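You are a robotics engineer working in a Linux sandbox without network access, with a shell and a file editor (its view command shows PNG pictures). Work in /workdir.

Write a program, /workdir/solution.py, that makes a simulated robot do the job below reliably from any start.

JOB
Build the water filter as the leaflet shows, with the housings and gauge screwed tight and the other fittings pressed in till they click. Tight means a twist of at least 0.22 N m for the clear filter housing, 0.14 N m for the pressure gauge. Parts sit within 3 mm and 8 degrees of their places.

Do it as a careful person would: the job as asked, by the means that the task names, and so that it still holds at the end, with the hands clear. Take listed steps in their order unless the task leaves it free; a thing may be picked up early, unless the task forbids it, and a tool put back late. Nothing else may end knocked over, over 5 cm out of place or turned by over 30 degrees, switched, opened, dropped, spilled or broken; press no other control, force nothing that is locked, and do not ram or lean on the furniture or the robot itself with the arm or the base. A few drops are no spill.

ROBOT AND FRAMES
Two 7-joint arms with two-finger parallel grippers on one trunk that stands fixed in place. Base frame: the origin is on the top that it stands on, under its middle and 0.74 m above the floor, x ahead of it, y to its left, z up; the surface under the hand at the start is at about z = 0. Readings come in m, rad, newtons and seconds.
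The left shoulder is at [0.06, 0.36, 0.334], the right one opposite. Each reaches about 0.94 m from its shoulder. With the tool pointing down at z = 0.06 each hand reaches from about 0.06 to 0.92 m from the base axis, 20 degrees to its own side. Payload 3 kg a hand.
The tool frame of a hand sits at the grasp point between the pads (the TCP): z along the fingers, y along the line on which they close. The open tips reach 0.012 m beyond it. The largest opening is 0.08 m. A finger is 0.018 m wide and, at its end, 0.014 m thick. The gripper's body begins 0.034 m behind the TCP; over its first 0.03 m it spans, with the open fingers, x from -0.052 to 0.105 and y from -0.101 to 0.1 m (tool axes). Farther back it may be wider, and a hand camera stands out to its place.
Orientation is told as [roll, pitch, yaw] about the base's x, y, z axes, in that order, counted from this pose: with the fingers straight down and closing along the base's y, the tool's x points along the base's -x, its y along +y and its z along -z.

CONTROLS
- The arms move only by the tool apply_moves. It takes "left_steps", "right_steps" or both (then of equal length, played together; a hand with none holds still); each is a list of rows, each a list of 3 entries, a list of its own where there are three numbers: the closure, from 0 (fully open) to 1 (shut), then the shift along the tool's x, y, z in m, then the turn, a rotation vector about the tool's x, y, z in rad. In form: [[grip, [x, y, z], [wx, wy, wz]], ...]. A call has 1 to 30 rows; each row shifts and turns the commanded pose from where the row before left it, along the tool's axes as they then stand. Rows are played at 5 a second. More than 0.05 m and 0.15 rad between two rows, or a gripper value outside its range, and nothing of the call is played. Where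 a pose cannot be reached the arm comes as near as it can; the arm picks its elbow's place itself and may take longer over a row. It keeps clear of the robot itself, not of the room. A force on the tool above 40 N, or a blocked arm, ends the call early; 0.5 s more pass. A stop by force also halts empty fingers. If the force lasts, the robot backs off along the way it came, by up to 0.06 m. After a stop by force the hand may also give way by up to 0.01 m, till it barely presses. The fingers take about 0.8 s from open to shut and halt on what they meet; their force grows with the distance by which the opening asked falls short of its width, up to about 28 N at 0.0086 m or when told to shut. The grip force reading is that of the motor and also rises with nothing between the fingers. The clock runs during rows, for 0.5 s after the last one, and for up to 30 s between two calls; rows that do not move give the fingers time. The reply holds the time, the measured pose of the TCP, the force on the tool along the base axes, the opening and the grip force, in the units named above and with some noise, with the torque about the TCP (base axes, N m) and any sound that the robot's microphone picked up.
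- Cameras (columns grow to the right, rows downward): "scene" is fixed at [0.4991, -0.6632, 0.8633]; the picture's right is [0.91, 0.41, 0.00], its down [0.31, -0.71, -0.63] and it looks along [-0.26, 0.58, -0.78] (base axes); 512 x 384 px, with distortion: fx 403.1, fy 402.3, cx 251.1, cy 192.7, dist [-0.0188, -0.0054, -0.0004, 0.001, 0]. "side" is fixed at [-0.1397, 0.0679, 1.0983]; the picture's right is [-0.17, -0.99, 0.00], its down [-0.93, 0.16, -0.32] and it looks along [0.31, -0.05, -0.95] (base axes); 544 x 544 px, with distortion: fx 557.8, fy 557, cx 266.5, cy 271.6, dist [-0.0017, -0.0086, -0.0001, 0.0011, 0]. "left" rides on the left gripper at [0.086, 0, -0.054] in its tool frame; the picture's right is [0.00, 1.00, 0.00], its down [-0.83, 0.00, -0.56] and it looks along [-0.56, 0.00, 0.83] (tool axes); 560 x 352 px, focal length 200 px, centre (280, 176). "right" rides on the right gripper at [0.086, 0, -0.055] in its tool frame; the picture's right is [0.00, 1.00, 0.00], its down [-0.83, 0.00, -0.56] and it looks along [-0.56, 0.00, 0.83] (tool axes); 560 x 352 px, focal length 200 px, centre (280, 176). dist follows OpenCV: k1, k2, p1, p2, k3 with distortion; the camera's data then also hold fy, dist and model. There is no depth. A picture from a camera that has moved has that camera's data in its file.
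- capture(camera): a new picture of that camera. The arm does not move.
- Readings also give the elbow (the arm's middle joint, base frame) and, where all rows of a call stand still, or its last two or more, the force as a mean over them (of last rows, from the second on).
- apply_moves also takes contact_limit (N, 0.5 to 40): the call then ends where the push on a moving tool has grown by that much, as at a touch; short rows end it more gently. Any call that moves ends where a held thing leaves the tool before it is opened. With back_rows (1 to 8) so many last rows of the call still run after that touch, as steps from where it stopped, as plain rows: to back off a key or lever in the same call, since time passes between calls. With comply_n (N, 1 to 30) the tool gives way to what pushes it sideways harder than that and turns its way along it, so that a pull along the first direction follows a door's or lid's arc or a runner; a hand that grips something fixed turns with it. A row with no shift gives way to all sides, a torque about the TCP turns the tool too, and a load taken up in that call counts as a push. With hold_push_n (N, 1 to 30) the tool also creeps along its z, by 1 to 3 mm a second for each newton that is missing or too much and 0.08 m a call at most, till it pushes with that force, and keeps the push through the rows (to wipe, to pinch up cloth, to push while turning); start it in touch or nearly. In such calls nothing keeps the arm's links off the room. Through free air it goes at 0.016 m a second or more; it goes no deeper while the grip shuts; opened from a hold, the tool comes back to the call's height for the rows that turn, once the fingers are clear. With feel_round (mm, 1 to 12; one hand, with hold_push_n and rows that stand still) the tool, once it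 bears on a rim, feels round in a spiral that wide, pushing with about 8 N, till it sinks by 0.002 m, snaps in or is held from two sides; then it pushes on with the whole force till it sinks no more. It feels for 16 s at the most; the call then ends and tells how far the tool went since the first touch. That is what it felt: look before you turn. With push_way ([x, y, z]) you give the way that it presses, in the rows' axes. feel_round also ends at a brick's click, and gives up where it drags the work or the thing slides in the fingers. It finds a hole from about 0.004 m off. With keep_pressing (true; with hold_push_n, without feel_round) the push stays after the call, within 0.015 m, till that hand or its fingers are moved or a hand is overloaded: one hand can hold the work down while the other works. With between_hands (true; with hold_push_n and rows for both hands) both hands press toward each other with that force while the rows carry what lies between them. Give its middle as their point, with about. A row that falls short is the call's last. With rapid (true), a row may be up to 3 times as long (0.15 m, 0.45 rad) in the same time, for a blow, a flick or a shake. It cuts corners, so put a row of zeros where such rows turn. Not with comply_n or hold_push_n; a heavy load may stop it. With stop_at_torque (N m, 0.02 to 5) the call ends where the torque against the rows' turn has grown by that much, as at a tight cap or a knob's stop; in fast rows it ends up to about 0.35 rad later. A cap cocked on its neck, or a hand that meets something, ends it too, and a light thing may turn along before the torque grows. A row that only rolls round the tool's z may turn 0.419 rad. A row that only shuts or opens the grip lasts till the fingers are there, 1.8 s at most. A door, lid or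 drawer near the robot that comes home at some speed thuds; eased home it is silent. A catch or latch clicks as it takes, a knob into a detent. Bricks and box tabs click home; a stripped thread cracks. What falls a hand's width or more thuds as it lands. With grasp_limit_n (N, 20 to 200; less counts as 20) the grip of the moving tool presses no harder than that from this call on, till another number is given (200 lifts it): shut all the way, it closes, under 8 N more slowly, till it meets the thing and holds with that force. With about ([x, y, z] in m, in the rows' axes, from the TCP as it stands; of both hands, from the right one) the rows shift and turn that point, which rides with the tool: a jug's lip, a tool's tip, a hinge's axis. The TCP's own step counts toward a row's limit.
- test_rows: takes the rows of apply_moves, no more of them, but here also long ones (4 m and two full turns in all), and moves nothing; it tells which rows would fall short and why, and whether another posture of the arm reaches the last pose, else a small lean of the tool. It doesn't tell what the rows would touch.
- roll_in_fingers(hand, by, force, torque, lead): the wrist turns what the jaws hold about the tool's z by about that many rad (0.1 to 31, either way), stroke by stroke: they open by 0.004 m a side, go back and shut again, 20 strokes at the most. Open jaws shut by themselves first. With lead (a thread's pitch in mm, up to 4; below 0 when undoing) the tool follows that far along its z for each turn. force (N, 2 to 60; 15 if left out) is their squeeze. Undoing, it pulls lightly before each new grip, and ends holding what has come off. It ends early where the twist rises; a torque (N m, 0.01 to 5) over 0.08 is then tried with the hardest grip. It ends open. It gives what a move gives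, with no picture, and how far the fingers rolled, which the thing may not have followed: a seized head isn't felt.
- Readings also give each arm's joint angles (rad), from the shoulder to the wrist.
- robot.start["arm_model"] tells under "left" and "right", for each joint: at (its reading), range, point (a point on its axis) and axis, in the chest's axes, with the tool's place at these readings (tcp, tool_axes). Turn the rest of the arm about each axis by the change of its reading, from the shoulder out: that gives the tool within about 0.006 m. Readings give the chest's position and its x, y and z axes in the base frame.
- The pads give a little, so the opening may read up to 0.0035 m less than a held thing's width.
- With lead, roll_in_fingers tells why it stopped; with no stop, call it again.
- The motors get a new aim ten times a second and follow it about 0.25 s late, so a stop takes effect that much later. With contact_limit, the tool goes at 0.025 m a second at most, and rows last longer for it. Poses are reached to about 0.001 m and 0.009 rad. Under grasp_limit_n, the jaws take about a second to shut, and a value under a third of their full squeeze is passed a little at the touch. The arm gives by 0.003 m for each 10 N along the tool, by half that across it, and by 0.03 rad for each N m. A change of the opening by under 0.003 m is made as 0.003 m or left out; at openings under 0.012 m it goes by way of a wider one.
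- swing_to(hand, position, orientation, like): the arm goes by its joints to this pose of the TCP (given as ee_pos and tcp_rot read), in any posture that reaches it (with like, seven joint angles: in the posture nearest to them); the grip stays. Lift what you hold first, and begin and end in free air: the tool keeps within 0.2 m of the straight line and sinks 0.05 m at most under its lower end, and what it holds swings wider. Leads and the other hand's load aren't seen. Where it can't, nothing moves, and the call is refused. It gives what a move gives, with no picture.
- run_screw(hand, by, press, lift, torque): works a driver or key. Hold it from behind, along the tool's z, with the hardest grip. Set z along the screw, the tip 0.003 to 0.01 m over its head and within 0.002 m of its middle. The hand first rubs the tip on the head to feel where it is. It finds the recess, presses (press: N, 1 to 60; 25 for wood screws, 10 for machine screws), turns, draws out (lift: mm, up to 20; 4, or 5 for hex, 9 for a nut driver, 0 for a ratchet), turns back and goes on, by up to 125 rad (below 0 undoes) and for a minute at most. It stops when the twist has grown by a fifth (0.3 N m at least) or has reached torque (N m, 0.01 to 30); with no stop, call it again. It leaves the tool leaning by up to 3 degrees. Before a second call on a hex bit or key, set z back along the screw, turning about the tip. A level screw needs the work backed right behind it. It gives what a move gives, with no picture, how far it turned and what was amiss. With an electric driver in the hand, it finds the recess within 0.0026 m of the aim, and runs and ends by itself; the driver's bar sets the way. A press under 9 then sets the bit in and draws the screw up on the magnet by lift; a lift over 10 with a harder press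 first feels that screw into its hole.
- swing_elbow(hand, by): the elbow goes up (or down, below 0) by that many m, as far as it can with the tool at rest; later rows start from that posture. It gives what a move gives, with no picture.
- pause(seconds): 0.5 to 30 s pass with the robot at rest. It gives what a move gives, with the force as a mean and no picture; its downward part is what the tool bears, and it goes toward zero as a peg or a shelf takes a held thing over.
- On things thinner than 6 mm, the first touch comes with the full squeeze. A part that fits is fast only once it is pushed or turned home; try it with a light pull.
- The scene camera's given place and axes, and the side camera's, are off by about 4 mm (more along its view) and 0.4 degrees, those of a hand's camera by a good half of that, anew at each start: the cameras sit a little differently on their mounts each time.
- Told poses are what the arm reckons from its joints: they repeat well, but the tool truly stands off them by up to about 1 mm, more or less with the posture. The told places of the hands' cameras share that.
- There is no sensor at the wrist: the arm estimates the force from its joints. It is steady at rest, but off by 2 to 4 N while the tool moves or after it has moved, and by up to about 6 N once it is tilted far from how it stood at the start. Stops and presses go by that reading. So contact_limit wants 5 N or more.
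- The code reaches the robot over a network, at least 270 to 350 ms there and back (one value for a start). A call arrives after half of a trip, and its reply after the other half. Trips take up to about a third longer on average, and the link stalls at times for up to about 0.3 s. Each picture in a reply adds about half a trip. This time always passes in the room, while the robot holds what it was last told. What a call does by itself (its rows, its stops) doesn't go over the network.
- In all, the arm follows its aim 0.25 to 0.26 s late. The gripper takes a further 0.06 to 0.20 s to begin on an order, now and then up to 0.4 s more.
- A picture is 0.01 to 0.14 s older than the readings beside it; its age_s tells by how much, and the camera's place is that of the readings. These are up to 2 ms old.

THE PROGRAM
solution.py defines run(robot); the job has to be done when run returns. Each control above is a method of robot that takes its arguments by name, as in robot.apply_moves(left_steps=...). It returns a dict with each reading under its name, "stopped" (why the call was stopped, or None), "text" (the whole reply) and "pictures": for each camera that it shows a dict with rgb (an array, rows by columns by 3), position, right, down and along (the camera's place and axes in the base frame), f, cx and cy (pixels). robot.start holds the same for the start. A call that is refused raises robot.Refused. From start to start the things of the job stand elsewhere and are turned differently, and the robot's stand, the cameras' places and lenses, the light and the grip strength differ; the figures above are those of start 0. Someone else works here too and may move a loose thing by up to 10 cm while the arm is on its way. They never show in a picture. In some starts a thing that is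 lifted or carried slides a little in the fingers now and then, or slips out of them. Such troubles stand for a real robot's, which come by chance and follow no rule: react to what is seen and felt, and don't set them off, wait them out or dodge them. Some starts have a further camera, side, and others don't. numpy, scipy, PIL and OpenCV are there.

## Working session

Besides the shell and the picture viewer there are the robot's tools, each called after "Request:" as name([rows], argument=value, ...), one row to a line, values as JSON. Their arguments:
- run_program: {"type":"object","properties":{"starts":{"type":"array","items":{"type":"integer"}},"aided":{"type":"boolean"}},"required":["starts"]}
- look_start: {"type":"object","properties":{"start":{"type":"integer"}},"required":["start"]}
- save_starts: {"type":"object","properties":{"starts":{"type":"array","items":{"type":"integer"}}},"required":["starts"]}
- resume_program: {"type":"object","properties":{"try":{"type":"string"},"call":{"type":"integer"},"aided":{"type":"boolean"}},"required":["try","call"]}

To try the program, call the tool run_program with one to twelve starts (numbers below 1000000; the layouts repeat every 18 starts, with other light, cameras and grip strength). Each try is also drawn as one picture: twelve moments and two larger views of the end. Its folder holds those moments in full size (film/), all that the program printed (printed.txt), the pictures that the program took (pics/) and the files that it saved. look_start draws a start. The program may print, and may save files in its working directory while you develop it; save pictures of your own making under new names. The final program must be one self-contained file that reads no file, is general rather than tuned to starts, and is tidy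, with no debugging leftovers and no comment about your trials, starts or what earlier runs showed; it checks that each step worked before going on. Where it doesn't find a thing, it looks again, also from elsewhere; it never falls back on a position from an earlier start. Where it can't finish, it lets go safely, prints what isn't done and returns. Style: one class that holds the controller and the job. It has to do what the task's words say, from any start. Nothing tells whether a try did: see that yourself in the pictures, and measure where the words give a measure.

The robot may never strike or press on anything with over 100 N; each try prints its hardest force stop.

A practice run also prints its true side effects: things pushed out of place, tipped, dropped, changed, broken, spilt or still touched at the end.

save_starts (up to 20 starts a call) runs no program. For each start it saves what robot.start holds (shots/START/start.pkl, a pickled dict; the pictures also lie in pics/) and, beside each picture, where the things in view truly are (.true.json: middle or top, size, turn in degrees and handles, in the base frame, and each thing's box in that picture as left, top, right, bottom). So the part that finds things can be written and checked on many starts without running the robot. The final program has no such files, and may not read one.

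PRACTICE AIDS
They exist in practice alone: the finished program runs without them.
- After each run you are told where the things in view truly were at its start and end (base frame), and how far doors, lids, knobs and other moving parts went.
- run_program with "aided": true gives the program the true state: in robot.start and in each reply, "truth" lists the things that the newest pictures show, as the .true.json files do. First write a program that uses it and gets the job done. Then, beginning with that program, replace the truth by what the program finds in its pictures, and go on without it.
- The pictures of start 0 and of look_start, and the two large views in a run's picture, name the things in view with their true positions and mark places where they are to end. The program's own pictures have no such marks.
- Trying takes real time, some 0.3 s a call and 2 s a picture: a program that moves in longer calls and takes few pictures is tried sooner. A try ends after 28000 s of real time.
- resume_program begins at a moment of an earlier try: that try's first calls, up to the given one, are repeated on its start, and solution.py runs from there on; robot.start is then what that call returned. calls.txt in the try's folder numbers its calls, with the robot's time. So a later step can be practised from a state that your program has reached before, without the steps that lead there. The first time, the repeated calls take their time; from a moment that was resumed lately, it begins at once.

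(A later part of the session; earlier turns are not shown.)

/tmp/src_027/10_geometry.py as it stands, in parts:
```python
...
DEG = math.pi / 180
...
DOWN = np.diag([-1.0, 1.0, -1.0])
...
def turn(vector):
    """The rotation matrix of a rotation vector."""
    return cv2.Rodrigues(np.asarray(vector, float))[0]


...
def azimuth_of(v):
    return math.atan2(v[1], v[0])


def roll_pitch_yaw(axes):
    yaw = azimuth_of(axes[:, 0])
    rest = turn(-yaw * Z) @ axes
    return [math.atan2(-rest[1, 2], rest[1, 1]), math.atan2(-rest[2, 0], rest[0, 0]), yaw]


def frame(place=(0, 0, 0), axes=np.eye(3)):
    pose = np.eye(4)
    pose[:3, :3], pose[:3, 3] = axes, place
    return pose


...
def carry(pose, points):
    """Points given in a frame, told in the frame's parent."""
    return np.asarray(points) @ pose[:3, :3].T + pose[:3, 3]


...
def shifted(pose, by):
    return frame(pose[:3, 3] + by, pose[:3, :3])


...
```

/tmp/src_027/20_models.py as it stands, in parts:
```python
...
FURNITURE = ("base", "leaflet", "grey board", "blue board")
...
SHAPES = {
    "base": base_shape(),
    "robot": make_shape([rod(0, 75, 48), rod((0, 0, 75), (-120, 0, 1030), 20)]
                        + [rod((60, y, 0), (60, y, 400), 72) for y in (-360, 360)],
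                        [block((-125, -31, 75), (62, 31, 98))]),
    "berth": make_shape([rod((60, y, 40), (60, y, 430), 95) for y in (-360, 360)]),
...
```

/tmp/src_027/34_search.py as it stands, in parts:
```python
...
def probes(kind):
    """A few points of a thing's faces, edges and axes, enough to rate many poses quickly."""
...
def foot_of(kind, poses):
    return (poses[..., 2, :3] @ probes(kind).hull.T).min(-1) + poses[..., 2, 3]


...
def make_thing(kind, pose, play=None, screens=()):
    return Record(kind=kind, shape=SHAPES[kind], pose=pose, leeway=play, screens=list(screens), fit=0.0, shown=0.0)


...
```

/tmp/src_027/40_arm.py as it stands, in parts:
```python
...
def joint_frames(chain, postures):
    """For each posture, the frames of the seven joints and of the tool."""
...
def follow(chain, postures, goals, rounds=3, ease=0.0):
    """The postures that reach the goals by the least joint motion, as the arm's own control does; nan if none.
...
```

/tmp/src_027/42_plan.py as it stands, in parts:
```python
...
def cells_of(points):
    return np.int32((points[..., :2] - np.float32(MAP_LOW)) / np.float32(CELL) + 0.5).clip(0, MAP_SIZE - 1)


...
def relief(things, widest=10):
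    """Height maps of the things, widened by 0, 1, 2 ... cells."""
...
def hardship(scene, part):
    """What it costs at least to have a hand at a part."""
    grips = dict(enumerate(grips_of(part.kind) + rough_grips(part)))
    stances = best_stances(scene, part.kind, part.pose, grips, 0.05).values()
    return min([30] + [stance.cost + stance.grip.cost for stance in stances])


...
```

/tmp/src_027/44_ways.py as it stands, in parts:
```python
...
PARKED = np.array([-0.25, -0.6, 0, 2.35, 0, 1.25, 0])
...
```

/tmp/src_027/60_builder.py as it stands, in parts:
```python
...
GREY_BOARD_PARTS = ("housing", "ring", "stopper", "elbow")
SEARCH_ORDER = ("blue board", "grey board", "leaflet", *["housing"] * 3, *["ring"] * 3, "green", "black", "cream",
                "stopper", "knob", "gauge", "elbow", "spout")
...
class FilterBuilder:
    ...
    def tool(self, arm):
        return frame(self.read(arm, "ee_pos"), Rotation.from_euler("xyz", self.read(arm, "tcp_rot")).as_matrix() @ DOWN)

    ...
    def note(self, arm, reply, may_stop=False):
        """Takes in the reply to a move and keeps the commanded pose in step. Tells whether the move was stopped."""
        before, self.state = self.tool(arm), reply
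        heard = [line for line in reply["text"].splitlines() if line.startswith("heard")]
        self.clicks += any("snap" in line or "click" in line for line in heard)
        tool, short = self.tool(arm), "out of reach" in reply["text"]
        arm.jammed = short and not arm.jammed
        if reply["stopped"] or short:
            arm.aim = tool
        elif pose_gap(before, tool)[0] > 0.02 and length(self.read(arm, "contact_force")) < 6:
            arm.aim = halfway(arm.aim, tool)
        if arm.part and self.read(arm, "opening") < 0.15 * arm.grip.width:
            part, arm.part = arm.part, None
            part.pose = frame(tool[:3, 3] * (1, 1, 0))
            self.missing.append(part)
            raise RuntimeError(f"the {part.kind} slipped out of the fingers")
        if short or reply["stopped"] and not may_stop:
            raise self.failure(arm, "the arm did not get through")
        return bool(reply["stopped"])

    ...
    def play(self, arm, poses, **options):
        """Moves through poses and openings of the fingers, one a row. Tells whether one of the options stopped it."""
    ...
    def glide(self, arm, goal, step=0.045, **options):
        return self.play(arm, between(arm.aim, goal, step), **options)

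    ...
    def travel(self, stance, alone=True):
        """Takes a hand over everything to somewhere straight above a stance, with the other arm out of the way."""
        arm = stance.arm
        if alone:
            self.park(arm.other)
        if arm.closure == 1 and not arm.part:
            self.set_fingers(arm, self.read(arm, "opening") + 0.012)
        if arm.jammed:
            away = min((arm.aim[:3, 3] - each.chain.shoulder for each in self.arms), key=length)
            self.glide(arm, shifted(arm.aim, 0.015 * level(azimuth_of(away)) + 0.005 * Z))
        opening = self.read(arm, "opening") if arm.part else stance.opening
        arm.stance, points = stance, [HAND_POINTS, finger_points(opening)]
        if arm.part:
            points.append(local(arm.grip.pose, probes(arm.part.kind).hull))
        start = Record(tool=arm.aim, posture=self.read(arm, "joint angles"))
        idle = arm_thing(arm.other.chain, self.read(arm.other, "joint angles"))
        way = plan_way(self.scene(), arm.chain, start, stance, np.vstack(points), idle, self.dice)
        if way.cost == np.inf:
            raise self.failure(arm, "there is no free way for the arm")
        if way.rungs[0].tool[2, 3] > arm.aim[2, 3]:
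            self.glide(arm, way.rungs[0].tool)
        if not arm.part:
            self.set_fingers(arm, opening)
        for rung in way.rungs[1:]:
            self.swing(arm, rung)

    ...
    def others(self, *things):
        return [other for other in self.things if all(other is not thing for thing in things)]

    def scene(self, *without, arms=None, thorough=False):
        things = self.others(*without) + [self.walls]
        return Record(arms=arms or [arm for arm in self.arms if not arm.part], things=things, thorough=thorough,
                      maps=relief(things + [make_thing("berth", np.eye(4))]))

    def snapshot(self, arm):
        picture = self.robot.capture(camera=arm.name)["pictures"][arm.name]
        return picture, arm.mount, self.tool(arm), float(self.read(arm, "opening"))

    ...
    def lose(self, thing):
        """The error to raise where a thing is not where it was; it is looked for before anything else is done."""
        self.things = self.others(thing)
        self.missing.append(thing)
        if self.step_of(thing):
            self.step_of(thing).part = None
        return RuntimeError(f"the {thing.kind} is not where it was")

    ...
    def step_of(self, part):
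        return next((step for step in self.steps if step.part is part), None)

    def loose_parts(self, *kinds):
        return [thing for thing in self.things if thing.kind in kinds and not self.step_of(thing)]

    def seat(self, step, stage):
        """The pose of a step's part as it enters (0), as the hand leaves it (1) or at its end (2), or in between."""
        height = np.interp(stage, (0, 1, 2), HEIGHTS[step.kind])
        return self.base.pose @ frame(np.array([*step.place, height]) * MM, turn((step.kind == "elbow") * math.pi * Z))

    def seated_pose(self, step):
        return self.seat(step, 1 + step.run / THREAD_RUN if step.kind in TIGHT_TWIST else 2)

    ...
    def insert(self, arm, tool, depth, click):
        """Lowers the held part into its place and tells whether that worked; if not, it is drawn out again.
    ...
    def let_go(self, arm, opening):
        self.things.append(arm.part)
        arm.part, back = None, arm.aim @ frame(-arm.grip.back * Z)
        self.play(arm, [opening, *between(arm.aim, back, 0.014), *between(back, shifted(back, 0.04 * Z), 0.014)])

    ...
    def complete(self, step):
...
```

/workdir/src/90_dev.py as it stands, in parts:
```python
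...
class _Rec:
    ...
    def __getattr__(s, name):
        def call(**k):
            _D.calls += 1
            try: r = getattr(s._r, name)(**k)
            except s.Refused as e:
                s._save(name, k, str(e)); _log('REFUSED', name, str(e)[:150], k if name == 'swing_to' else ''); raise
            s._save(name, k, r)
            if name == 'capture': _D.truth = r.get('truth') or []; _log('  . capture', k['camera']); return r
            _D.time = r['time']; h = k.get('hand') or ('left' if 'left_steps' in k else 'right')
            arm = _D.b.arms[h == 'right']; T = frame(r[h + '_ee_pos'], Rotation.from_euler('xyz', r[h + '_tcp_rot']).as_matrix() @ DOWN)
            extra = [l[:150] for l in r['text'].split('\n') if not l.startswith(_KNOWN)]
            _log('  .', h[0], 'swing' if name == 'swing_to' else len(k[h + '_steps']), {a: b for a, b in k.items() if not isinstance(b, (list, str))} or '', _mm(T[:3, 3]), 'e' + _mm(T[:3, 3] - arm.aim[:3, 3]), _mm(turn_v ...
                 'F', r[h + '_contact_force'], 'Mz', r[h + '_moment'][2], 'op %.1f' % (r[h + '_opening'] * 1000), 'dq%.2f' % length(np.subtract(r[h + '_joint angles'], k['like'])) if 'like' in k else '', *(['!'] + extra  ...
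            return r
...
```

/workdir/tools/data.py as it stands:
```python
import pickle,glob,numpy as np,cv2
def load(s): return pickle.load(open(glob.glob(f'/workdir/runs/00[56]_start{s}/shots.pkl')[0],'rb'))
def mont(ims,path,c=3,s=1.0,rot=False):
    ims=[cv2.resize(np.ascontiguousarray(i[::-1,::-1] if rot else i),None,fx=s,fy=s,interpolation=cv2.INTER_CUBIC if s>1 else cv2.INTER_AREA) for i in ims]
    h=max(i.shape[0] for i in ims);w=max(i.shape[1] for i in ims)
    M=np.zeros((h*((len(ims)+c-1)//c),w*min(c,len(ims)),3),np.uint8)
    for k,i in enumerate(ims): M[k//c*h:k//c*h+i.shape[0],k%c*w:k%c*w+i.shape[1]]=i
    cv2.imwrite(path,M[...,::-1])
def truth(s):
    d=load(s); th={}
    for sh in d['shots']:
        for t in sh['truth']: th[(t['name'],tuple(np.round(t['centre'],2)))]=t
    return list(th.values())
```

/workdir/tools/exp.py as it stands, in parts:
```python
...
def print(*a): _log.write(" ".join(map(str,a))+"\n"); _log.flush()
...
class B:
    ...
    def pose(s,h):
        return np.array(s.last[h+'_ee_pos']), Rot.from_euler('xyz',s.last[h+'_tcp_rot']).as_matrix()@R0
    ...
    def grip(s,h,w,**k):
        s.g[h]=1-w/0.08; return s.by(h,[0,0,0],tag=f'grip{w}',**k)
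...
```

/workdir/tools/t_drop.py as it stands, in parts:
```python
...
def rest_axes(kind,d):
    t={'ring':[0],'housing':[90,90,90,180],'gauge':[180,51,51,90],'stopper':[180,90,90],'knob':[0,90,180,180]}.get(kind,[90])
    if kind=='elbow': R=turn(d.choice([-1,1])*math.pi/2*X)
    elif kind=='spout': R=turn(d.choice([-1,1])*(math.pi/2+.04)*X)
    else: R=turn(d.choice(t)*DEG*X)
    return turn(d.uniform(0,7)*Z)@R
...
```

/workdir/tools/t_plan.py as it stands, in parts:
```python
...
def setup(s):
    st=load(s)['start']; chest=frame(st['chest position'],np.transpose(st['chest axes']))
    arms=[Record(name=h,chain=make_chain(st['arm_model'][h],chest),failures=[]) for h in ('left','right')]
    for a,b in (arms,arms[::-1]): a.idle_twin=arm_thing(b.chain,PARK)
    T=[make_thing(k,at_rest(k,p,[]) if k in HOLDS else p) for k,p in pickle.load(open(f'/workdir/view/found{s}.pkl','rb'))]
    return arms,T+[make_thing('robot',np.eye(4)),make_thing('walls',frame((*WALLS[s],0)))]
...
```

View /workdir/runs/027_start196/film.png

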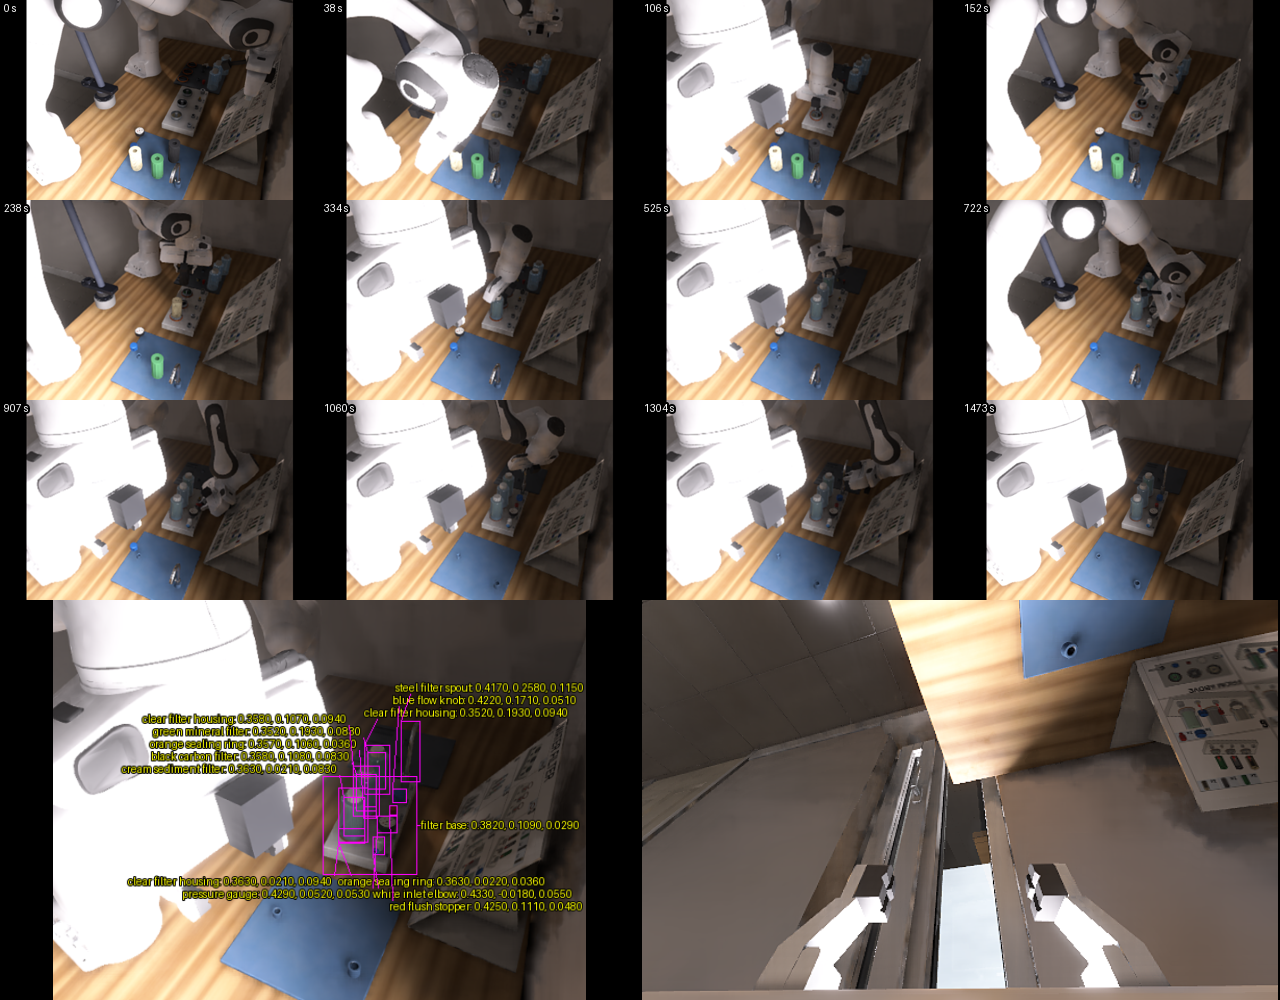

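```bash
cd /workdir/tools; cat seatmap.py; cat t_plan.py; cat > /tmp/a.py <<'EOF'
from data import truth
for s in range(18):
    T=truth(s); g=lambda n:[t for t in T if n in t['name']]
    f=lambda t:'(%d,%d) %d'%(t['centre'][0]*1000,t['centre'][1]*1000,t['yaw'])
    print(s,'base',f(g('filter base')[0]),'| leaf',f(g('leaflet')[0]),'| grey',*map(f,g('grey parts')),'| blue',*map(f,g('blue parts')),'| tilts',*['%s%d'%(t['name'].split()[-1][:2] if 'filter' not in t['name'].split()[-1] else t['name'][:2],t['tilt']) for t in T if t['tilt']>6])
EOF
python < /tmp/a.py
```

```text
"""seatmap.py kind yaws: best put cost at the seat over base positions"""
from t_plan import *
arms,T=setup(0)
if len(sys.argv)<2:
    for s in range(18):
        b=setup(s)[1][0].pose; print(s,(b[:2,3]*1000).round(),round(azimuth_of(b[:3,0])/DEG),end=' | ')
    sys.exit()
kind=sys.argv[1]; order=list(SEAT)
if len(sys.argv)>3: exec(sys.argv[3])
for yaw in eval(sys.argv[2]):
    print('yaw',yaw,'rows x=.21..33, cols y=+.08..-.08')
    for x in (.21,.24,.27,.30,.33):
        line=''
        for y in (.08,.04,0,-.04,-.08):
            B=frame((x,y,0),turn(yaw*DEG*Z)); O=[make_thing('base',B),make_thing('robot',np.eye(4))]
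            for k,xy in [('housing',c) for c in COLLARS.values()]+list(PORTS.items()):
                if order.index(k)<order.index(kind): O.append(make_thing(k,B@frame(np.array((*xy,SEAT[k][0]-7*(k=='housing')))*MM,turn(Z*math.pi*(k=='elbow')))))
            sc=Record(arms=arms,things=O,maps=relief(O+[make_thing('berth',np.eye(4))]),thorough=True)
            f=best_stances(sc,kind,B@frame(np.array((*PORTS[kind],SEAT[kind][0]))*MM,turn(Z*math.pi*(kind=='elbow'))),dict(enumerate(grips_of(kind))),.052)
            b=min(f.values(),key=lambda s:s.cost+s.grip.cost,default=None)
            line+=f"{b.arm.name[0]}{tilt(b.tool):2d}={b.cost+b.grip.cost:4.1f}  " if b else '   X      '
        print(line,flush=True)
import sys,time
from lib import *
np.set_printoptions(suppress=True,precision=2,linewidth=200)
PARK=np.array([-0.25,-0.6,0,2.35,0,1.25,0])
SEAT={'ring':(55,55),'cream':(37,56),'black':(37,56),'green':(37,56),'housing':(45.4,129),'elbow':(35.7,47.7),'gauge':(40,45.5),'stopper':(35,45.5),'knob':(40.5,52.5),'spout':(35.5,53.5)}
import os
if not os.path.exists('/workdir/view/walls.pkl'):
    o={}
    for s in range(18):
        W,_=col_views(s); wy=0.4+table_edge(W[3:6],np.array([.55,.4,0]),Y,.35); o[s]=(0.45+table_edge(W[3:6],np.array([.45,wy-.17,0]),X,.15),wy)
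    pickle.dump(o,open('/workdir/view/walls.pkl','wb'))
WALLS=pickle.load(open('/workdir/view/walls.pkl','rb'))
def setup(s):
    st=load(s)['start']; chest=frame(st['chest position'],np.transpose(st['chest axes']))
    arms=[Record(name=h,chain=make_chain(st['arm_model'][h],chest),failures=[]) for h in ('left','right')]
    for a,b in (arms,arms[::-1]): a.idle_twin=arm_thing(b.chain,PARK)
    T=[make_thing(k,at_rest(k,p,[]) if k in HOLDS else p) for k,p in pickle.load(open(f'/workdir/view/found{s}.pkl','rb'))]
    return arms,T+[make_thing('robot',np.eye(4)),make_thing('walls',frame((*WALLS[s],0)))]
def tilt(t): return round(angle_between(t[:3,2],-Z)/DEG)
if __name__=='__main__':
  for s in eval(sys.argv[1]):
    arms,T=setup(s); base=T[0]; t0=time.time(); line=''
    jobs=[('ring',c) for c in COLLARS.values()]+list(COLLARS.items())+[('housing',c) for c in COLLARS.values()]+list(PORTS.items())
    for kind,xy in jobs:
        seat=base.pose@frame(np.array((*xy,SEAT[kind][0]))*MM,turn(Z*math.pi*(kind=='elbow'))); line+=f" {kind[:2]}:"
        for n in range(4):
          for styles in (False,True):
            opts=[]
            for part in [t for t in T if t.kind==kind and not hasattr(t,'done')]:
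                O=[t for t in T if t is not part]
                sc=Record(arms=arms,things=O,maps=relief(O+[make_thing('berth',np.eye(4))]),thorough=styles)
                opts.append(plan_move(sc,part,seat,(SEAT[kind][1]-SEAT[kind][0])*MM,2+2*n))
            m=min(opts,key=lambda o:o.cost); part=m.part
            if m.cost<12: break
          if m.cost>1e3: line+='XXXXX'; break
          if m.cost>6 or n: line+=f"{m.take.arm.name[0].upper()}{tilt(m.take.tool)}/{tilt(m.put.tool)}={m.cost:.0f}"+'*'*styles+'~'*int(m.take.grip.cost>1.4)
          if m.put.final: break
          line+='P>' if m.put.part[2,3]>.035 else 'S>' if m.put.depth else '>'; part.pose=m.put.part
        part.pose=shifted(seat,-Z*{'ring':.021,'housing':.0074,'gauge':.0037}.get(kind,0)); part.done=1
    print(s,f'{time.time()-t0:.0f}s',line,flush=True)
0 base (212,-34) -5 | leaf (522,-62) -90 | grey (267,283) -87 | blue (276,-329) -92 | tilts el90 ga51 kn90
1 base (325,104) -4 | leaf (614,182) -93 | grey (354,425) -94 | blue (373,-190) -96 | tilts cr90 ho78 el90
2 base (338,46) 11 | leaf (634,60) -93 | grey (348,318) -92 | blue (365,-285) -90 | tilts ho90 ho90 el90
3 base (286,71) -81 | leaf (636,64) -88 | grey (365,375) -90 | blue (365,-235) -90 | tilts ho90 ho91 el90
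4 base (274,30) -2 | leaf (582,4) -92 | grey (315,325) -90 | blue (315,-285) -90 | tilts ho90 el90 kn26
5 base (285,-1) 14 | leaf (644,-10) -90 | grey (373,322) -90 | blue (362,-285) -92 | tilts cr90 ho90 ho90 el90 kn24
6 base (244,75) -6 | leaf (587,106) -91 | grey (315,375) -90 | blue (315,-235) -90 | tilts cr90 ho90 ho91 el90
7 base (361,-82) -91 | leaf (624,-73) -89 | grey (349,224) -91 | blue (332,-398) -94 | tilts el90
8 base (335,11) 166 | leaf (634,-39) -89 | grey (366,320) -87 | blue (346,-278) -104 | tilts ho91 ho91 el68
9 base (249,-3) -180 | leaf (584,-59) -91 | grey (303,276) -95 | blue (315,-335) -90 | tilts cr43 el90 kn22
10 base (288,-79) -154 | leaf (578,17) -94 | grey (304,214) -89 | blue (307,-387) -102 | tilts ho90 el90 kn23
11 base (343,-57) 159 | leaf (629,-33) -88 | grey (356,274) -94 | blue (327,-338) -96 | tilts el90
12 base (322,-4) -176 | leaf (619,-55) -89 | grey (358,266) -94 | blue (356,-345) -93 | tilts gr90 ho91 el90 st90
13 base (320,118) 160 | leaf (619,156) -88 | grey (365,425) -90 | blue (388,-202) -87 | tilts el90 kn31
14 base (324,-14) -159 | leaf (638,-36) -89 | grey (365,275) -90 | blue (361,-331) -90 | tilts ho90 el97 kn23
15 base (306,-54) 9 | leaf (590,-69) -89 | grey (315,275) -90 | blue (313,-346) -92 | tilts ho90 ho90 el90
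16 base (382,109) 93 | leaf (635,72) -92 | grey (364,417) -89 | blue (389,-213) -90 | tilts el90
17 base (328,42) -28 | leaf (617,132) -90 | grey (353,384) -86 | blue (369,-238) -91 | tilts ho90 ho91 el90
```

```bash
cd /workdir/tools; cat t_drop.py; cat ../src/40_arm.py; cat dropview.py | head -30
```

```text
"""t_drop.py range seed [kinds]: can the planner get a part from a random resting place to its seat?"""
import sys,time,lib
from lib import *
from t_plan import setup,tilt
from scipy.spatial import ConvexHull
exec(compile(open('/workdir/src/60_builder.py').read(),'/workdir/src/60_builder.py','exec'),vars(lib)); FB=lib.FilterBuilder
def rest_axes(kind,d):
    t={'ring':[0],'housing':[90,90,90,180],'gauge':[180,51,51,90],'stopper':[180,90,90],'knob':[0,90,180,180]}.get(kind,[90])
    if kind=='elbow': R=turn(d.choice([-1,1])*math.pi/2*X)
    elif kind=='spout': R=turn(d.choice([-1,1])*(math.pi/2+.04)*X)
    else: R=turn(d.choice(t)*DEG*X)
    return turn(d.uniform(0,7)*Z)@R
class Nudged(RuntimeError): pass
def case(s,n,seed):
    d=np.random.default_rng([s,n,seed]); b=FB(Record(start=load(s)['start'])); _,T=setup(s); b.walls=T.pop(); b.things=T; b.base=T[0]
    for st in b.steps[:n]: st.part=b.loose_parts(st.kind)[0]; st.done=True; st.run=lib.THREAD_RUN; st.part.pose=b.seated_pose(st)
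    step=b.steps[n]; part=b.loose_parts(step.kind)[0]; a,e=middle_of(part),b.seat(step,2)[:3,3]; H=relief(b.others(part)+[b.walls],1)[1]
    while 1:
        R=rest_axes(part.kind,d); p=(a+(e-a)*d.random()+d.normal(0,.05,3)-R@part.shape.middle)*(1,1,0); P=frame(p,R); pts=carry(P,probes(part.kind).hull); h=H[tuple(cells_of(pts).T)]
        if np.ptp(h)<.001 and h.max()<.036: break
    w=level(d.uniform(0,7)) if seed<100 or d.random()<.4 else unit((e-p)*(1,1,0))
    for k in range(120*(seed>=100)):
        q=pts+(k+1)*MM*w; g=H[tuple(cells_of(q).T)]
        if (g>q[:,2]-pts[:,2].min()+h.max()+.0005).any() or g.min()<h.max()-.001 or not (0<q[0,0] and -.5<q[0,1]): break
        P=shifted(P,MM*w)
    part.pose=shifted(P,(h.max()-pts[:,2].min())*Z); return b,step,part
def solve(b,step,part):
    line=''
    def poke(p): b.pushed.pose=p.result; raise Nudged()
    def nudge(p,l): b.pushed=p; return FB.nudge(b,p,l)
    b.come_to_poke=poke; b.nudge=nudge
    for k in range(5):
        b.found_last=part
        try: m=b.choose_move(step,4+2*k)
        except Nudged: line+='n>'; continue
        except LookupError: return line+'XXXX'
        except RuntimeError as e: return line+'XXXX'+str(e)
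        line+=(m.part is not part)*m.part.kind+'AWK'*m.take.grip.unsure+f"{m.take.arm.name[0].upper()}{tilt(m.take.tool)}/{tilt(m.put.tool)}={m.cost:.0f}"
        if m.put.final: return line
        line+='P>' if m.put.part[2,3]>.035 and m.put.depth else 'S>' if m.put.depth else '>'; m.part.pose=m.put.part
        if not m.put.depth: m.part.pose=shifted(m.part.pose,-Z*((foot_of(m.part.kind,m.part.pose)+.0005)%.008-.0005))
    return line+'XXXX'
if __name__=='__main__':
  for s in eval(sys.argv[1]):
    for n in (eval(sys.argv[3]) if sys.argv[3][0]!="/" else [int(l.split()[0].split(",")[1]) for l in open(sys.argv[3]) if l.startswith(f"{s},") and ("XX" in l or "n>" in l)]) if len(sys.argv)>3 else (2,3+s%3,8,9,10,11,12,13):
        t0=time.time(); b,step,part=case(s,n,int(sys.argv[2])); head=f'{s},{n} {part.kind} {(middle_of(part)*1e3).round().astype(int)} t{angle_between(part.pose[:3,2],Z)/DEG:.0f}'
        line=solve(b,step,part); print(head,line,f'{time.time()-t0:.0f}s',flush=True)


# ------------------------------------------------------------- kinematics

EASY_POSTURE = np.array([0, 0.1, 0, 2.3, 0, 0.7, 0])
TIGHTEST_ELBOW = 2.97
# The ways in which the wrist may be bent and the elbow swung out, the usual ones first.
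POSTURE_STYLES = ((1, 0), (-1, 0), (1, -0.7), (1, 0.7), (-1, -0.7), (-1, 0.7), (1, -1.15), (1, 1.15))


def make_chain(model, chest):
    """The fixed steps between an arm's joints, each of which turns about its own z."""
    steps, before = [], inverse(chest)
    for point, axis, at in zip(model["point"], model["axis"], model["at"]):
        joint = frame(point, turn_onto(Z, unit(axis)))
        steps.append(inverse(before) @ joint @ frame(axes=turn(-at * Z)))
        before = joint
    tool = frame(model["tcp"], Rotation.from_matrix(np.transpose(model["tool_axes"])).as_matrix())
    low, high = np.transpose(model["range"]) + [[0.1], [-0.1]]
    low[3], high[3] = 0.85, TIGHTEST_ELBOW
    return Record(steps=steps, tip=inverse(before) @ tool, low=low, high=high, shoulder=(steps[0] @ steps[1])[:3, 3])


def joint_frames(chain, postures):
    """For each posture, the frames of the seven joints and of the tool."""
    postures = np.atleast_2d(postures)
    spins = np.tile(np.eye(4), postures.shape + (1, 1))
    spins[..., 0, 0] = spins[..., 1, 1] = np.cos(postures)
    spins[..., 1, 0] = np.sin(postures)
    spins[..., 0, 1] = -spins[..., 1, 0]
    frames = [chain.steps[0] @ spins[:, 0]]
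    for k in range(1, 7):
        frames.append(frames[-1] @ chain.steps[k] @ spins[:, k])
    return np.stack(frames + [frames[-1] @ chain.tip], 1)


def follow(chain, postures, goals, rounds=3, ease=0.0):
    """The postures that reach the goals by the least joint motion, as the arm's own control does; nan if none.

    With `ease`, the elbow also settles toward standing upright over the line from shoulder to wrist.
    """
    postures = np.array(postures, float, ndmin=2)
    live = np.isfinite(postures).all(1)
    angles, goals = postures[live], np.reshape(goals, (-1, 4, 4))[live]
    for left in range(rounds * live.any(), 0, -1):
        frames = joint_frames(chain, angles)
        axes, tool = frames[:, :7, :3, 2], frames[:, 7]
        rates = np.concatenate([np.cross(axes, tool[:, None, :3, 3] - frames[:, :7, :3, 3]), axes], 2)
        spin = Rotation.from_matrix(goals[:, :3, :3] @ tool[:, :3, :3].transpose(0, 2, 1)).as_rotvec()
        error = np.hstack([goals[:, :3, 3] - tool[:, :3, 3], spin])
        drift = -ease * (left > 2) * angles * (0, 0, 1, 0, 0, 0, 0)
        wanted = error - np.einsum("nji,nj->ni", rates, drift)
        push = np.linalg.solve(rates.transpose(0, 2, 1) @ rates + 1e-5 * np.eye(6), wanted[..., None])
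        step = drift + (rates @ push)[..., 0]
        size = np.abs(step).max(1, keepdims=True)
        angles = angles + step / np.maximum(1, size / 0.5)
        reached = (size[:, 0] < 0.02) & np.all((chain.low - 0.03 < angles) & (angles < chain.high + 0.03), 1)
        postures[live] = np.where(reached[:, None], angles, np.nan)
    return postures


def postures_for(chain, goals, bend=1, swivel=0.0):
    """Postures that reach the goals with the wrist bent one way (1) or the other (-1); nan if none."""
    def aim(joint, have, want):
        frames = joint_frames(chain, postures)
        axis = frames[:, joint, :3, 2]
        have, want = np.cross(axis, have(frames)), np.cross(axis, want)
        postures[:, joint] += np.arctan2(np.sum(np.cross(have, want) * axis, 1), np.sum(have * want, 1))

    folds = np.linspace(3.0, 0.5, 26)
    spans = joint_frames(chain, np.outer(folds, np.eye(7)[3]))[:, 4, :3, 3] - chain.shoulder
    wrist = goals[:, :3, 3] - 0.207 * goals[:, :3, 2] - chain.shoulder
    postures = np.tile(EASY_POSTURE * (1, 1, 1, 1, 1, bend, 1) + swivel * np.eye(7)[2], (len(goals), 1))
    offset = -0.088 * wrist * (1, 1, 0) / np.linalg.norm(wrist[:, :2], axis=1, keepdims=True)
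    for _ in range(2):
        postures[:, 3] = np.interp(np.linalg.norm(wrist + offset, axis=1), np.linalg.norm(spans, axis=1), folds)
        for joint in (0, 1):
            aim(joint, lambda frames: frames[:, 4, :3, 3] - chain.shoulder, wrist + offset)
        for joint in (4, 5) if bend > 0 else (5,):
            aim(joint, lambda frames: frames[:, 7, :3, 2], goals[:, :3, 2])
        frames = joint_frames(chain, postures)
        offset = frames[:, 4, :3, 3] - frames[:, 7, :3, 3] + 0.207 * frames[:, 7, :3, 2]
    aim(6, lambda frames: frames[:, 7, :3, 0], goals[:, :3, 0])
    middle = (chain.low + chain.high) / 2
    return follow(chain, wrap(postures - middle) + middle, goals, 7, ease=float(not swivel))


def posture_costs(chain, postures):
    """How awkward postures are; inf beyond the joints' ranges."""
    spare = np.minimum(postures - chain.low, chain.high - postures)
    costs = np.sum(np.exp(-spare.clip(0) / (0.2, 0.2, 0.2, 0.05, 0.3, 0.12, 0.2)), 1) * 2 + 0.15 * postures[:, 4] ** 2
    return np.where(np.all(spare > 0, 1), costs + 0.8 * postures[:, 2] ** 2, np.inf)


ARM_RADII = np.array([80, 85, 75, 70, 65, 55, 55, 60]) * MM


def arm_balls(frames):
    """Centres of balls that cover an arm from the upper arm to the last joint."""
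    upper, elbow, wrist, tool = (frames[:, k, :3, 3] for k in (2, 3, 4, 7))
    forearm, side, pointing = (frames[:, k, :3, 2] for k in (4, 5, 7))
    back = forearm * np.sign(np.sum(forearm * (elbow - wrist), 1, keepdims=True))
    return np.stack([upper, elbow, wrist + 0.27 * back, wrist + 0.14 * back, wrist, wrist + 0.07 * side,
                     wrist - 0.07 * side, tool - 0.207 * pointing], 1)


def arm_thing(chain, posture):
    """An arm at rest as an obstacle for the other one, with the berth that the robot keeps round it."""
    frames = joint_frames(chain, posture)[0]
    joints = [chain.shoulder * (1, 1, 0), *frames[[1, 2, 3, 4], :3, 3], carry(frames[7], -0.207 * Z), frames[6, :3, 3]]
    axles = [(carry(frames[k], -0.08 * Z), carry(frames[k], 0.08 * Z)) for k in (1, 3)]
    links = [rod((a + 0.07 * unit(a - b)) / MM, (b + 0.07 * unit(b - a)) / MM, 100, rims="")
             for a, b in [*zip(joints, joints[1:]), *axles]]
    hand = block((-75, -125, -130), (135, 125, 35), within=frames[7], edges=False)
    return Record(kind="arm", shape=make_shape(links, [hand], 1.0), pose=np.eye(4))
"""dropview.py seed s,n ... : top views of t_drop cases -> /tmp/p.png"""
import sys
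from t_drop import *; from data import mont
ims=[]
for a in sys.argv[2:]:
    s,n=eval(a); b,step,part=case(s,n,int(sys.argv[1])); H=relief(b.others(part)+[b.walls],0)[0]; O=relief([part],0)[0]
    im=cv2.applyColorMap(np.uint8(np.sqrt(H.clip(0,.3)/.3)*255),cv2.COLORMAP_TURBO)[...,::-1].copy(); im[O>0]=255
    c=cells_of(middle_of(part)); im=np.pad(im,((140,140),(140,140),(0,0)))[c[0]:c[0]+280,c[1]:c[1]+280][::-1,::-1]
    ims.append(cv2.putText(cv2.resize(im,None,fx=1.5,fy=1.5),a+' '+part.kind,(4,16),0,.6,(255,255,255),2))
mont(ims,'/tmp/p.png',3)
```

```bash
cd /workdir/tools; export OMP_NUM_THREADS=1; cat > t_mix.py <<'EOF'
"""t_mix.py seeds : whole job by planner + ways on made-up layouts (kinematic stub)"""
import sys,time,lib
from t_drop import *
def layout(seed):
    d=np.random.default_rng(seed); s=int(d.integers(18)); _,T=setup(s); walls=T.pop(); robot=T.pop()
    ox=round((walls.pose[0,3]-.632)/.05)*.05; g=[t for t in T if t.kind=='grey board'][0]; gx=.265+ox; gy=round((g.pose[1,3]-.025)/.05)*.05+.025
    F=[t for t in T if t.kind in FURNITURE[1:]]; T=[robot]+F
    def fits(t,gap,flat=True):
        H=relief(T+[walls],gap)[gap]; pts=carry(t.pose,np.vstack([probes(t.kind).hull,t.shape.points])); h=H[tuple(cells_of(pts).T)]
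        return h.max() if h.max()<(.001 if t.kind=='base' else .009) and (np.ptp(h)<.001 or not flat) else None
    while 1:
        yaw=d.choice([0,180,0,180,90,-90])+d.normal(0,14); t=make_thing('base',frame((gx-.035+d.normal(0,.025),gy-.31+d.normal(0,.018),0),turn(yaw*DEG*Z)))
        if fits(t,1) is not None: T.insert(1,t); break
    B={t.kind[0]:t for t in F if 'board' in t.kind}; T+=[t for t in setup(s)[1] if t.kind in('ring','spout')]
    for kind in ['housing']*3+['cream','black','green','elbow','stopper','gauge','knob']:
        lie=d.random()<{'housing':.35,'elbow':1,'stopper':.15,'gauge':.12,'knob':.15}.get(kind,.1); P=B['g' if kind in lib.GREY_BOARD_PARTS else 'b'].pose
        for k in range(999):
            R=rest_axes(kind,d) if lie else turn(d.uniform(0,7)*Z)
            if kind=='housing' and R[2,2]<-.5: continue
            p=carry(P,d.uniform(-1,1,3)*(.12+.07*(lie and SHAPES[kind].reach>.04)))*(1,1,0); t=make_thing(kind,frame(p-R@SHAPES[kind].middle*(1,1,0),R)); h=fits(t,2)
            if h is not None: t.pose=shifted(t.pose,(h-foot_of(kind,t.pose))*Z); T.append(t); break
    return s,T,walls
class Stub:
    class Refused(Exception): pass
    def __init__(s,start): s.start={**start,'pictures':{},'text':'','stopped':None}
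    def to(s,h,q,op=None):
        T=joint_frames(s.b.arms[h=='right'].chain,q)[0,7]; r=s.start=dict(s.start); r[h+'_joint angles']=q; r[h+'_ee_pos']=T[:3,3]; r[h+'_tcp_rot']=roll_pitch_yaw(T[:3,:3]@DOWN); r['text']=''
        if op is not None: a=s.b.arms[h=='right']; r[h+'_opening']=max(op,a.grip.width if a.part else 0)
        return r
    def swing_to(s,hand,like,**k): return s.to(hand,np.array(like))
    def apply_moves(s,**k):
        h='left' if 'left_steps' in k else 'right'; c=s.b.arms[h=='right'].chain; q=np.array(s.start[h+'_joint angles']); T=joint_frames(c,q)[0,7]
        for g,a,w in k[h+'_steps']:
            T=T@frame(a,turn(w)); n=follow(Record(**{**vars(c),'low':c.low-.06,'high':c.high+.06}),q,T,5)[0]
            if np.isnan(n[0]): return {**s.to(h,q),'text':'out of reach'}
            q=n
        return s.to(h,q,.08*(1-g))
class Sim(FB):
    def at(b,st): b.travel(st); b.glide(st.arm,st.tool)
    def take(b,part,st):
        b.at(st); a=st.arm; a.part,a.grip,b.things=part,Record(**vars(st.grip)),b.others(part); b.play(a,[0]); b.glide(a,shifted(a.aim,.024*Z)); b.line+='A'*st.grip.unsure
    def put(b,st,step):
        b.at(st); part=st.arm.part; part.pose=st.part
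        if not st.depth and not st.final: part.pose=shifted(part.pose,-Z*((foot_of(part.kind,part.pose)+.0005)%.008-.0005))
        if st.final: step.part,step.done=part,part.kind not in lib.TIGHT_TWIST; part.pose=b.seated_pose(step)
        else: b.line+='>' if step and part.kind==step.kind else '(%s)'%part.kind[:2]
        b.let_go(st.arm,st.opening)
    def approach(b,part,st): b.at(st); step=b.step_of(part); step.done,step.run=True,lib.THREAD_RUN; part.pose=b.seated_pose(step); b.line+='s%.0f'%(st.sweep/DEG) if st.sweep<1.5 else ''; raise RuntimeError('')
    def find_again(b,t): b.missing=[m for m in b.missing if m is not t]; b.things.append(t); b.found_last=t
    def advance(b,step,n):
        b.line+=' '+step.kind[:2]+':' if not n else ''
        try: FB.advance(b,step,n)
        except RuntimeError as e:
            b.line+='' if not str(e) else 'n' if 'where it was' in str(e) else 'w' if 'free way' in str(e) else 'j' if 'through' in str(e) else '[%s]'%e
            if n>12: raise LookupError(e)
            raise
def make(seed):
    s,T,walls=layout(seed); r=Stub(load(s)['start']); b=r.b=Sim(r); b.things,b.walls,b.base,b.line=T,walls,T[1],''
    for a in b.arms: b.state=r.to(a.name,PARKED); a.aim=b.tool(a)
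    return b
if __name__=='__main__':
  import re
  for seed in eval(sys.argv[1]):
    b=make(seed); t0=time.time()
    for step in b.steps:
        try: b.complete(step)
        except LookupError as e:
            b.line+='XXXX'; p=([a.part for a in b.arms if a.part]+b.loose_parts(step.kind)+b.missing)[0]; b.things=b.others(p)+[p]; b.missing=[]; step.part=p; step.run=lib.THREAD_RUN; p.pose=b.seated_pose(step)
            for a in b.arms: a.part=None; b.state=b.robot.to(a.name,PARKED); a.aim=b.tool(a)
    print(seed,(b.base.pose[:2,3]*1000).round().astype(int),round(azimuth_of(b.base.pose[:3,0])/DEG),re.sub(r' (..:|el:>)(?= |$)','',b.line),'%.0fs'%(time.time()-t0),flush=True)
EOF
(timeout 500 python t_mix.py "range(0,12,2)" > /tmp/m0 2>&1 & timeout 500 python t_mix.py "range(1,12,2)" > /tmp/m1 2>&1; wait); cat /tmp/m0 /tmp/m1 | cut -c1-200
```

```text
0 [296 -33] 178  ho:> ga:s60 22s
2 [270 -79] 173  ga:s60 kn:ww 27s
4 [372 127] -92  el:>> ga:s60 23s
6 [266  13] -155  ri:n(ho) ga:s60 21s
8 [296 -41] 161  ga:s60 11s
Traceback (most recent call last):
  File "/workdir/tools/t_mix.py", line 52, in advance
    try: FB.advance(b,step,n)
         ~~~~~~~~~~^^^^^^^^^^
  File "/workdir/src/60_builder.py", line 667, in advance
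    self.screw(step)
    ~~~~~~~~~~^^^^^^
  File "/workdir/src/60_builder.py", line 593, in screw
    raise RuntimeError(f"there is no room to turn the {part.kind}")
RuntimeError: there is no room to turn the gauge

During handling of the above exception, another exception occurred:

Traceback (most recent call last):
  File "/workdir/tools/t_mix.py", line 66, in <module>
    try: b.complete(step)
         ~~~~~~~~~~^^^^^^
  File "/workdir/src/60_builder.py", line 685, in complete
    self.advance(step, attempt)
    ~~~~~~~~~~~~^^^^^^^^^^^^^^^
  File "/workdir/tools/t_mix.py", line 55, in advance
    if n>12: raise LookupError(e)
             ^^^^^^^^^^^^^^^^^^^^
LookupError: there is no room to turn the gauge

During handling of the above exception, another exception occurred:

Traceback (most recent call last):
  File "/workdir/tools/t_mix.py", line 68, in <module>
    b.line+='XXXX'; p=([a.part for a in b.arms if a.part]+b.loose_parts(step.kind)+b.missing)[0]; b.things=b.others(p)+[p]; b.missing=[]; step.part=p; step.run=lib.THREAD_RUN; p.pose=b.seated_pose(ste
                      ~~~~~~~~~~~~~~~~~~~~~~~~~~~~~~~~~~~~~~~~~~~~~~~~~~~~~~~~~~~~~~~~~~~~~~~^^^
IndexError: list index out of range
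1 [338  -8] -168  ho:nn> ga:s60 48s
3 [340 -45] -36  ga:s60 14s
5 [324 -27] 71  ga:s60 10s
7 [323  49] -176  ga:s60 20s
9 [289 -73] -87  ga:s60 kn:> 11s
11 [361   6] 19  ho:> ga:s60 11s
```

```bash
cd /workdir/tools; export OMP_NUM_THREADS=1; sed -i 's/+b.missing)\[0\]/+b.missing+[step.part])[0]/; s/else '"'"'\[%s\]'"'"'%e/else '"'"'[%s]'"'"'%str(e)[9:24]/' t_mix.py; (nohup python t_mix.py "range(10,110,2)" > /tmp/m0 2>&1 &) ; (nohup python t_mix.py "range(13,110,2)" > /tmp/m1 2>&1 &); sleep 570; cat /tmp/m0 /tmp/m1 | wc -l
```

```text
39
```

```bash
for i in $(seq 56); do pgrep -f t_mix.py >/dev/null || break; sleep 10; done; cat /tmp/m0 /tmp/m1 | wc -l; cat /tmp/m0 /tmp/m1 | sed 's/ ga:s60//' | grep -E "XX|w|j|A|\[.*\[|Error" | cut -c1-170
```

```text
79
10 [310 120] -100  ho:> ga:[no room to turn][no room to turn][no room to turn][no room to turn][no room to turn][no room to turn][no room to turn][no room to turn][no roo
24 [251  62] -175  kn:>>wwww sp:wwww 42s
26 [309  -7] -42  kn:>w 34s
28 [324 -44] -88  ho:j 29s
38 [287  31] 2  ho:> el:ww> 34s
19 [290 -96] 14  ga:s30 kn:wwwwwwwwwnXXXX 57s
23 [253 -24] -30  ri:n(ho) ga:wwwwwwwwwwnXXXX 51s
27 [225 -15] -2  ri:nXXXX ho:nAw> el:>>> ga:s30 st:> 54s
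29 [326 112] 1  ho:> el:j ga:s45 22s
45 [333 130] 171  sp:w> 31s
49 [236 -62] 19  ri:nXXXX ga:s30 42s
77 [396  86] 82  ri:w el:>> 49s
```

```bash
for i in $(seq 50); do pgrep -f t_mix.py >/dev/null || break; sleep 10; done; cat /tmp/m0 /tmp/m1 | wc -l; cat /tmp/m0 /tmp/m1 | sed 's/ ga:s60//; s/\(\[no room to turn\]\)\+/[noturn]/' | grep -E "XX|Error" | cut -c1-170; cd /workdir; cmp solution.py tools/solution_027.txt && echo same
```

```text
98
10 [310 120] -100  ho:> ga:[noturn]XXXX st:>> 43s
106 [292 -38] -85  ho:nnwwAwwwwwwwwwjXXXX ga:wwwwwwwwwnA>s60 66s
108 [280 -56] -89  ga:s45 st:> kn:wwwwwwwwwwnXXXX 34s
19 [290 -96] 14  ga:s30 kn:wwwwwwwwwnXXXX 57s
23 [253 -24] -30  ri:n(ho) ga:wwwwwwwwwwnXXXX 51s
27 [225 -15] -2  ri:nXXXX ho:nAw> el:>>> ga:s30 st:> 54s
49 [236 -62] 19  ri:nXXXX ga:s30 42s
95 [383  17] 177  el:>>>>>>>>>>>>>>>>>>>>>>>>>>>>>>XXXX 554s
same
```

```bash
cd /workdir/tools; export OMP_NUM_THREADS=1; cat > mixview.py <<'EOF'
"""mixview.py seed,step ... : runs t_mix up to a step, pickles, top view -> /tmp/p.png"""
import sys,os
from t_mix import *; from data import mont
def upto(seed,n,cache=True):
    b=make(seed)
    for st in b.steps[:n]:
        st.part=max(b.loose_parts(st.kind),key=lambda t:-lib.hardship(b.scene(t),t)) if st.kind==b.steps[n].kind else b.loose_parts(st.kind)[0]; st.done=True; st.run=lib.THREAD_RUN; st.part.pose=b.seated_pose(st)
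    return b,b.steps[n],b.loose_parts(b.steps[n].kind)[0]
if __name__=='__main__':
  ims=[]
  for a in sys.argv[1:]:
    b,step,part=upto(*eval(a)); H=relief(b.others(part)+[b.walls],0)[0]; O=relief([part,make_thing(part.kind,b.seat(step,2))],0)[0]
    im=cv2.applyColorMap(np.uint8(np.sqrt(H.clip(0,.3)/.3)*255),cv2.COLORMAP_TURBO)[...,::-1].copy(); im[O>0]=255
    ims.append(cv2.putText(cv2.resize(im[70:580,180:960][::-1,::-1],None,fx=.7,fy=.7),a+' '+part.kind,(4,16),0,.6,(255,255,255),2))
  mont(ims,'/tmp/p.png',3)
EOF
python mixview.py 10,10 106,8 108,12 19,12 23,10 27,2 49,2 95,9 24,12
```

```text
(no output)
```

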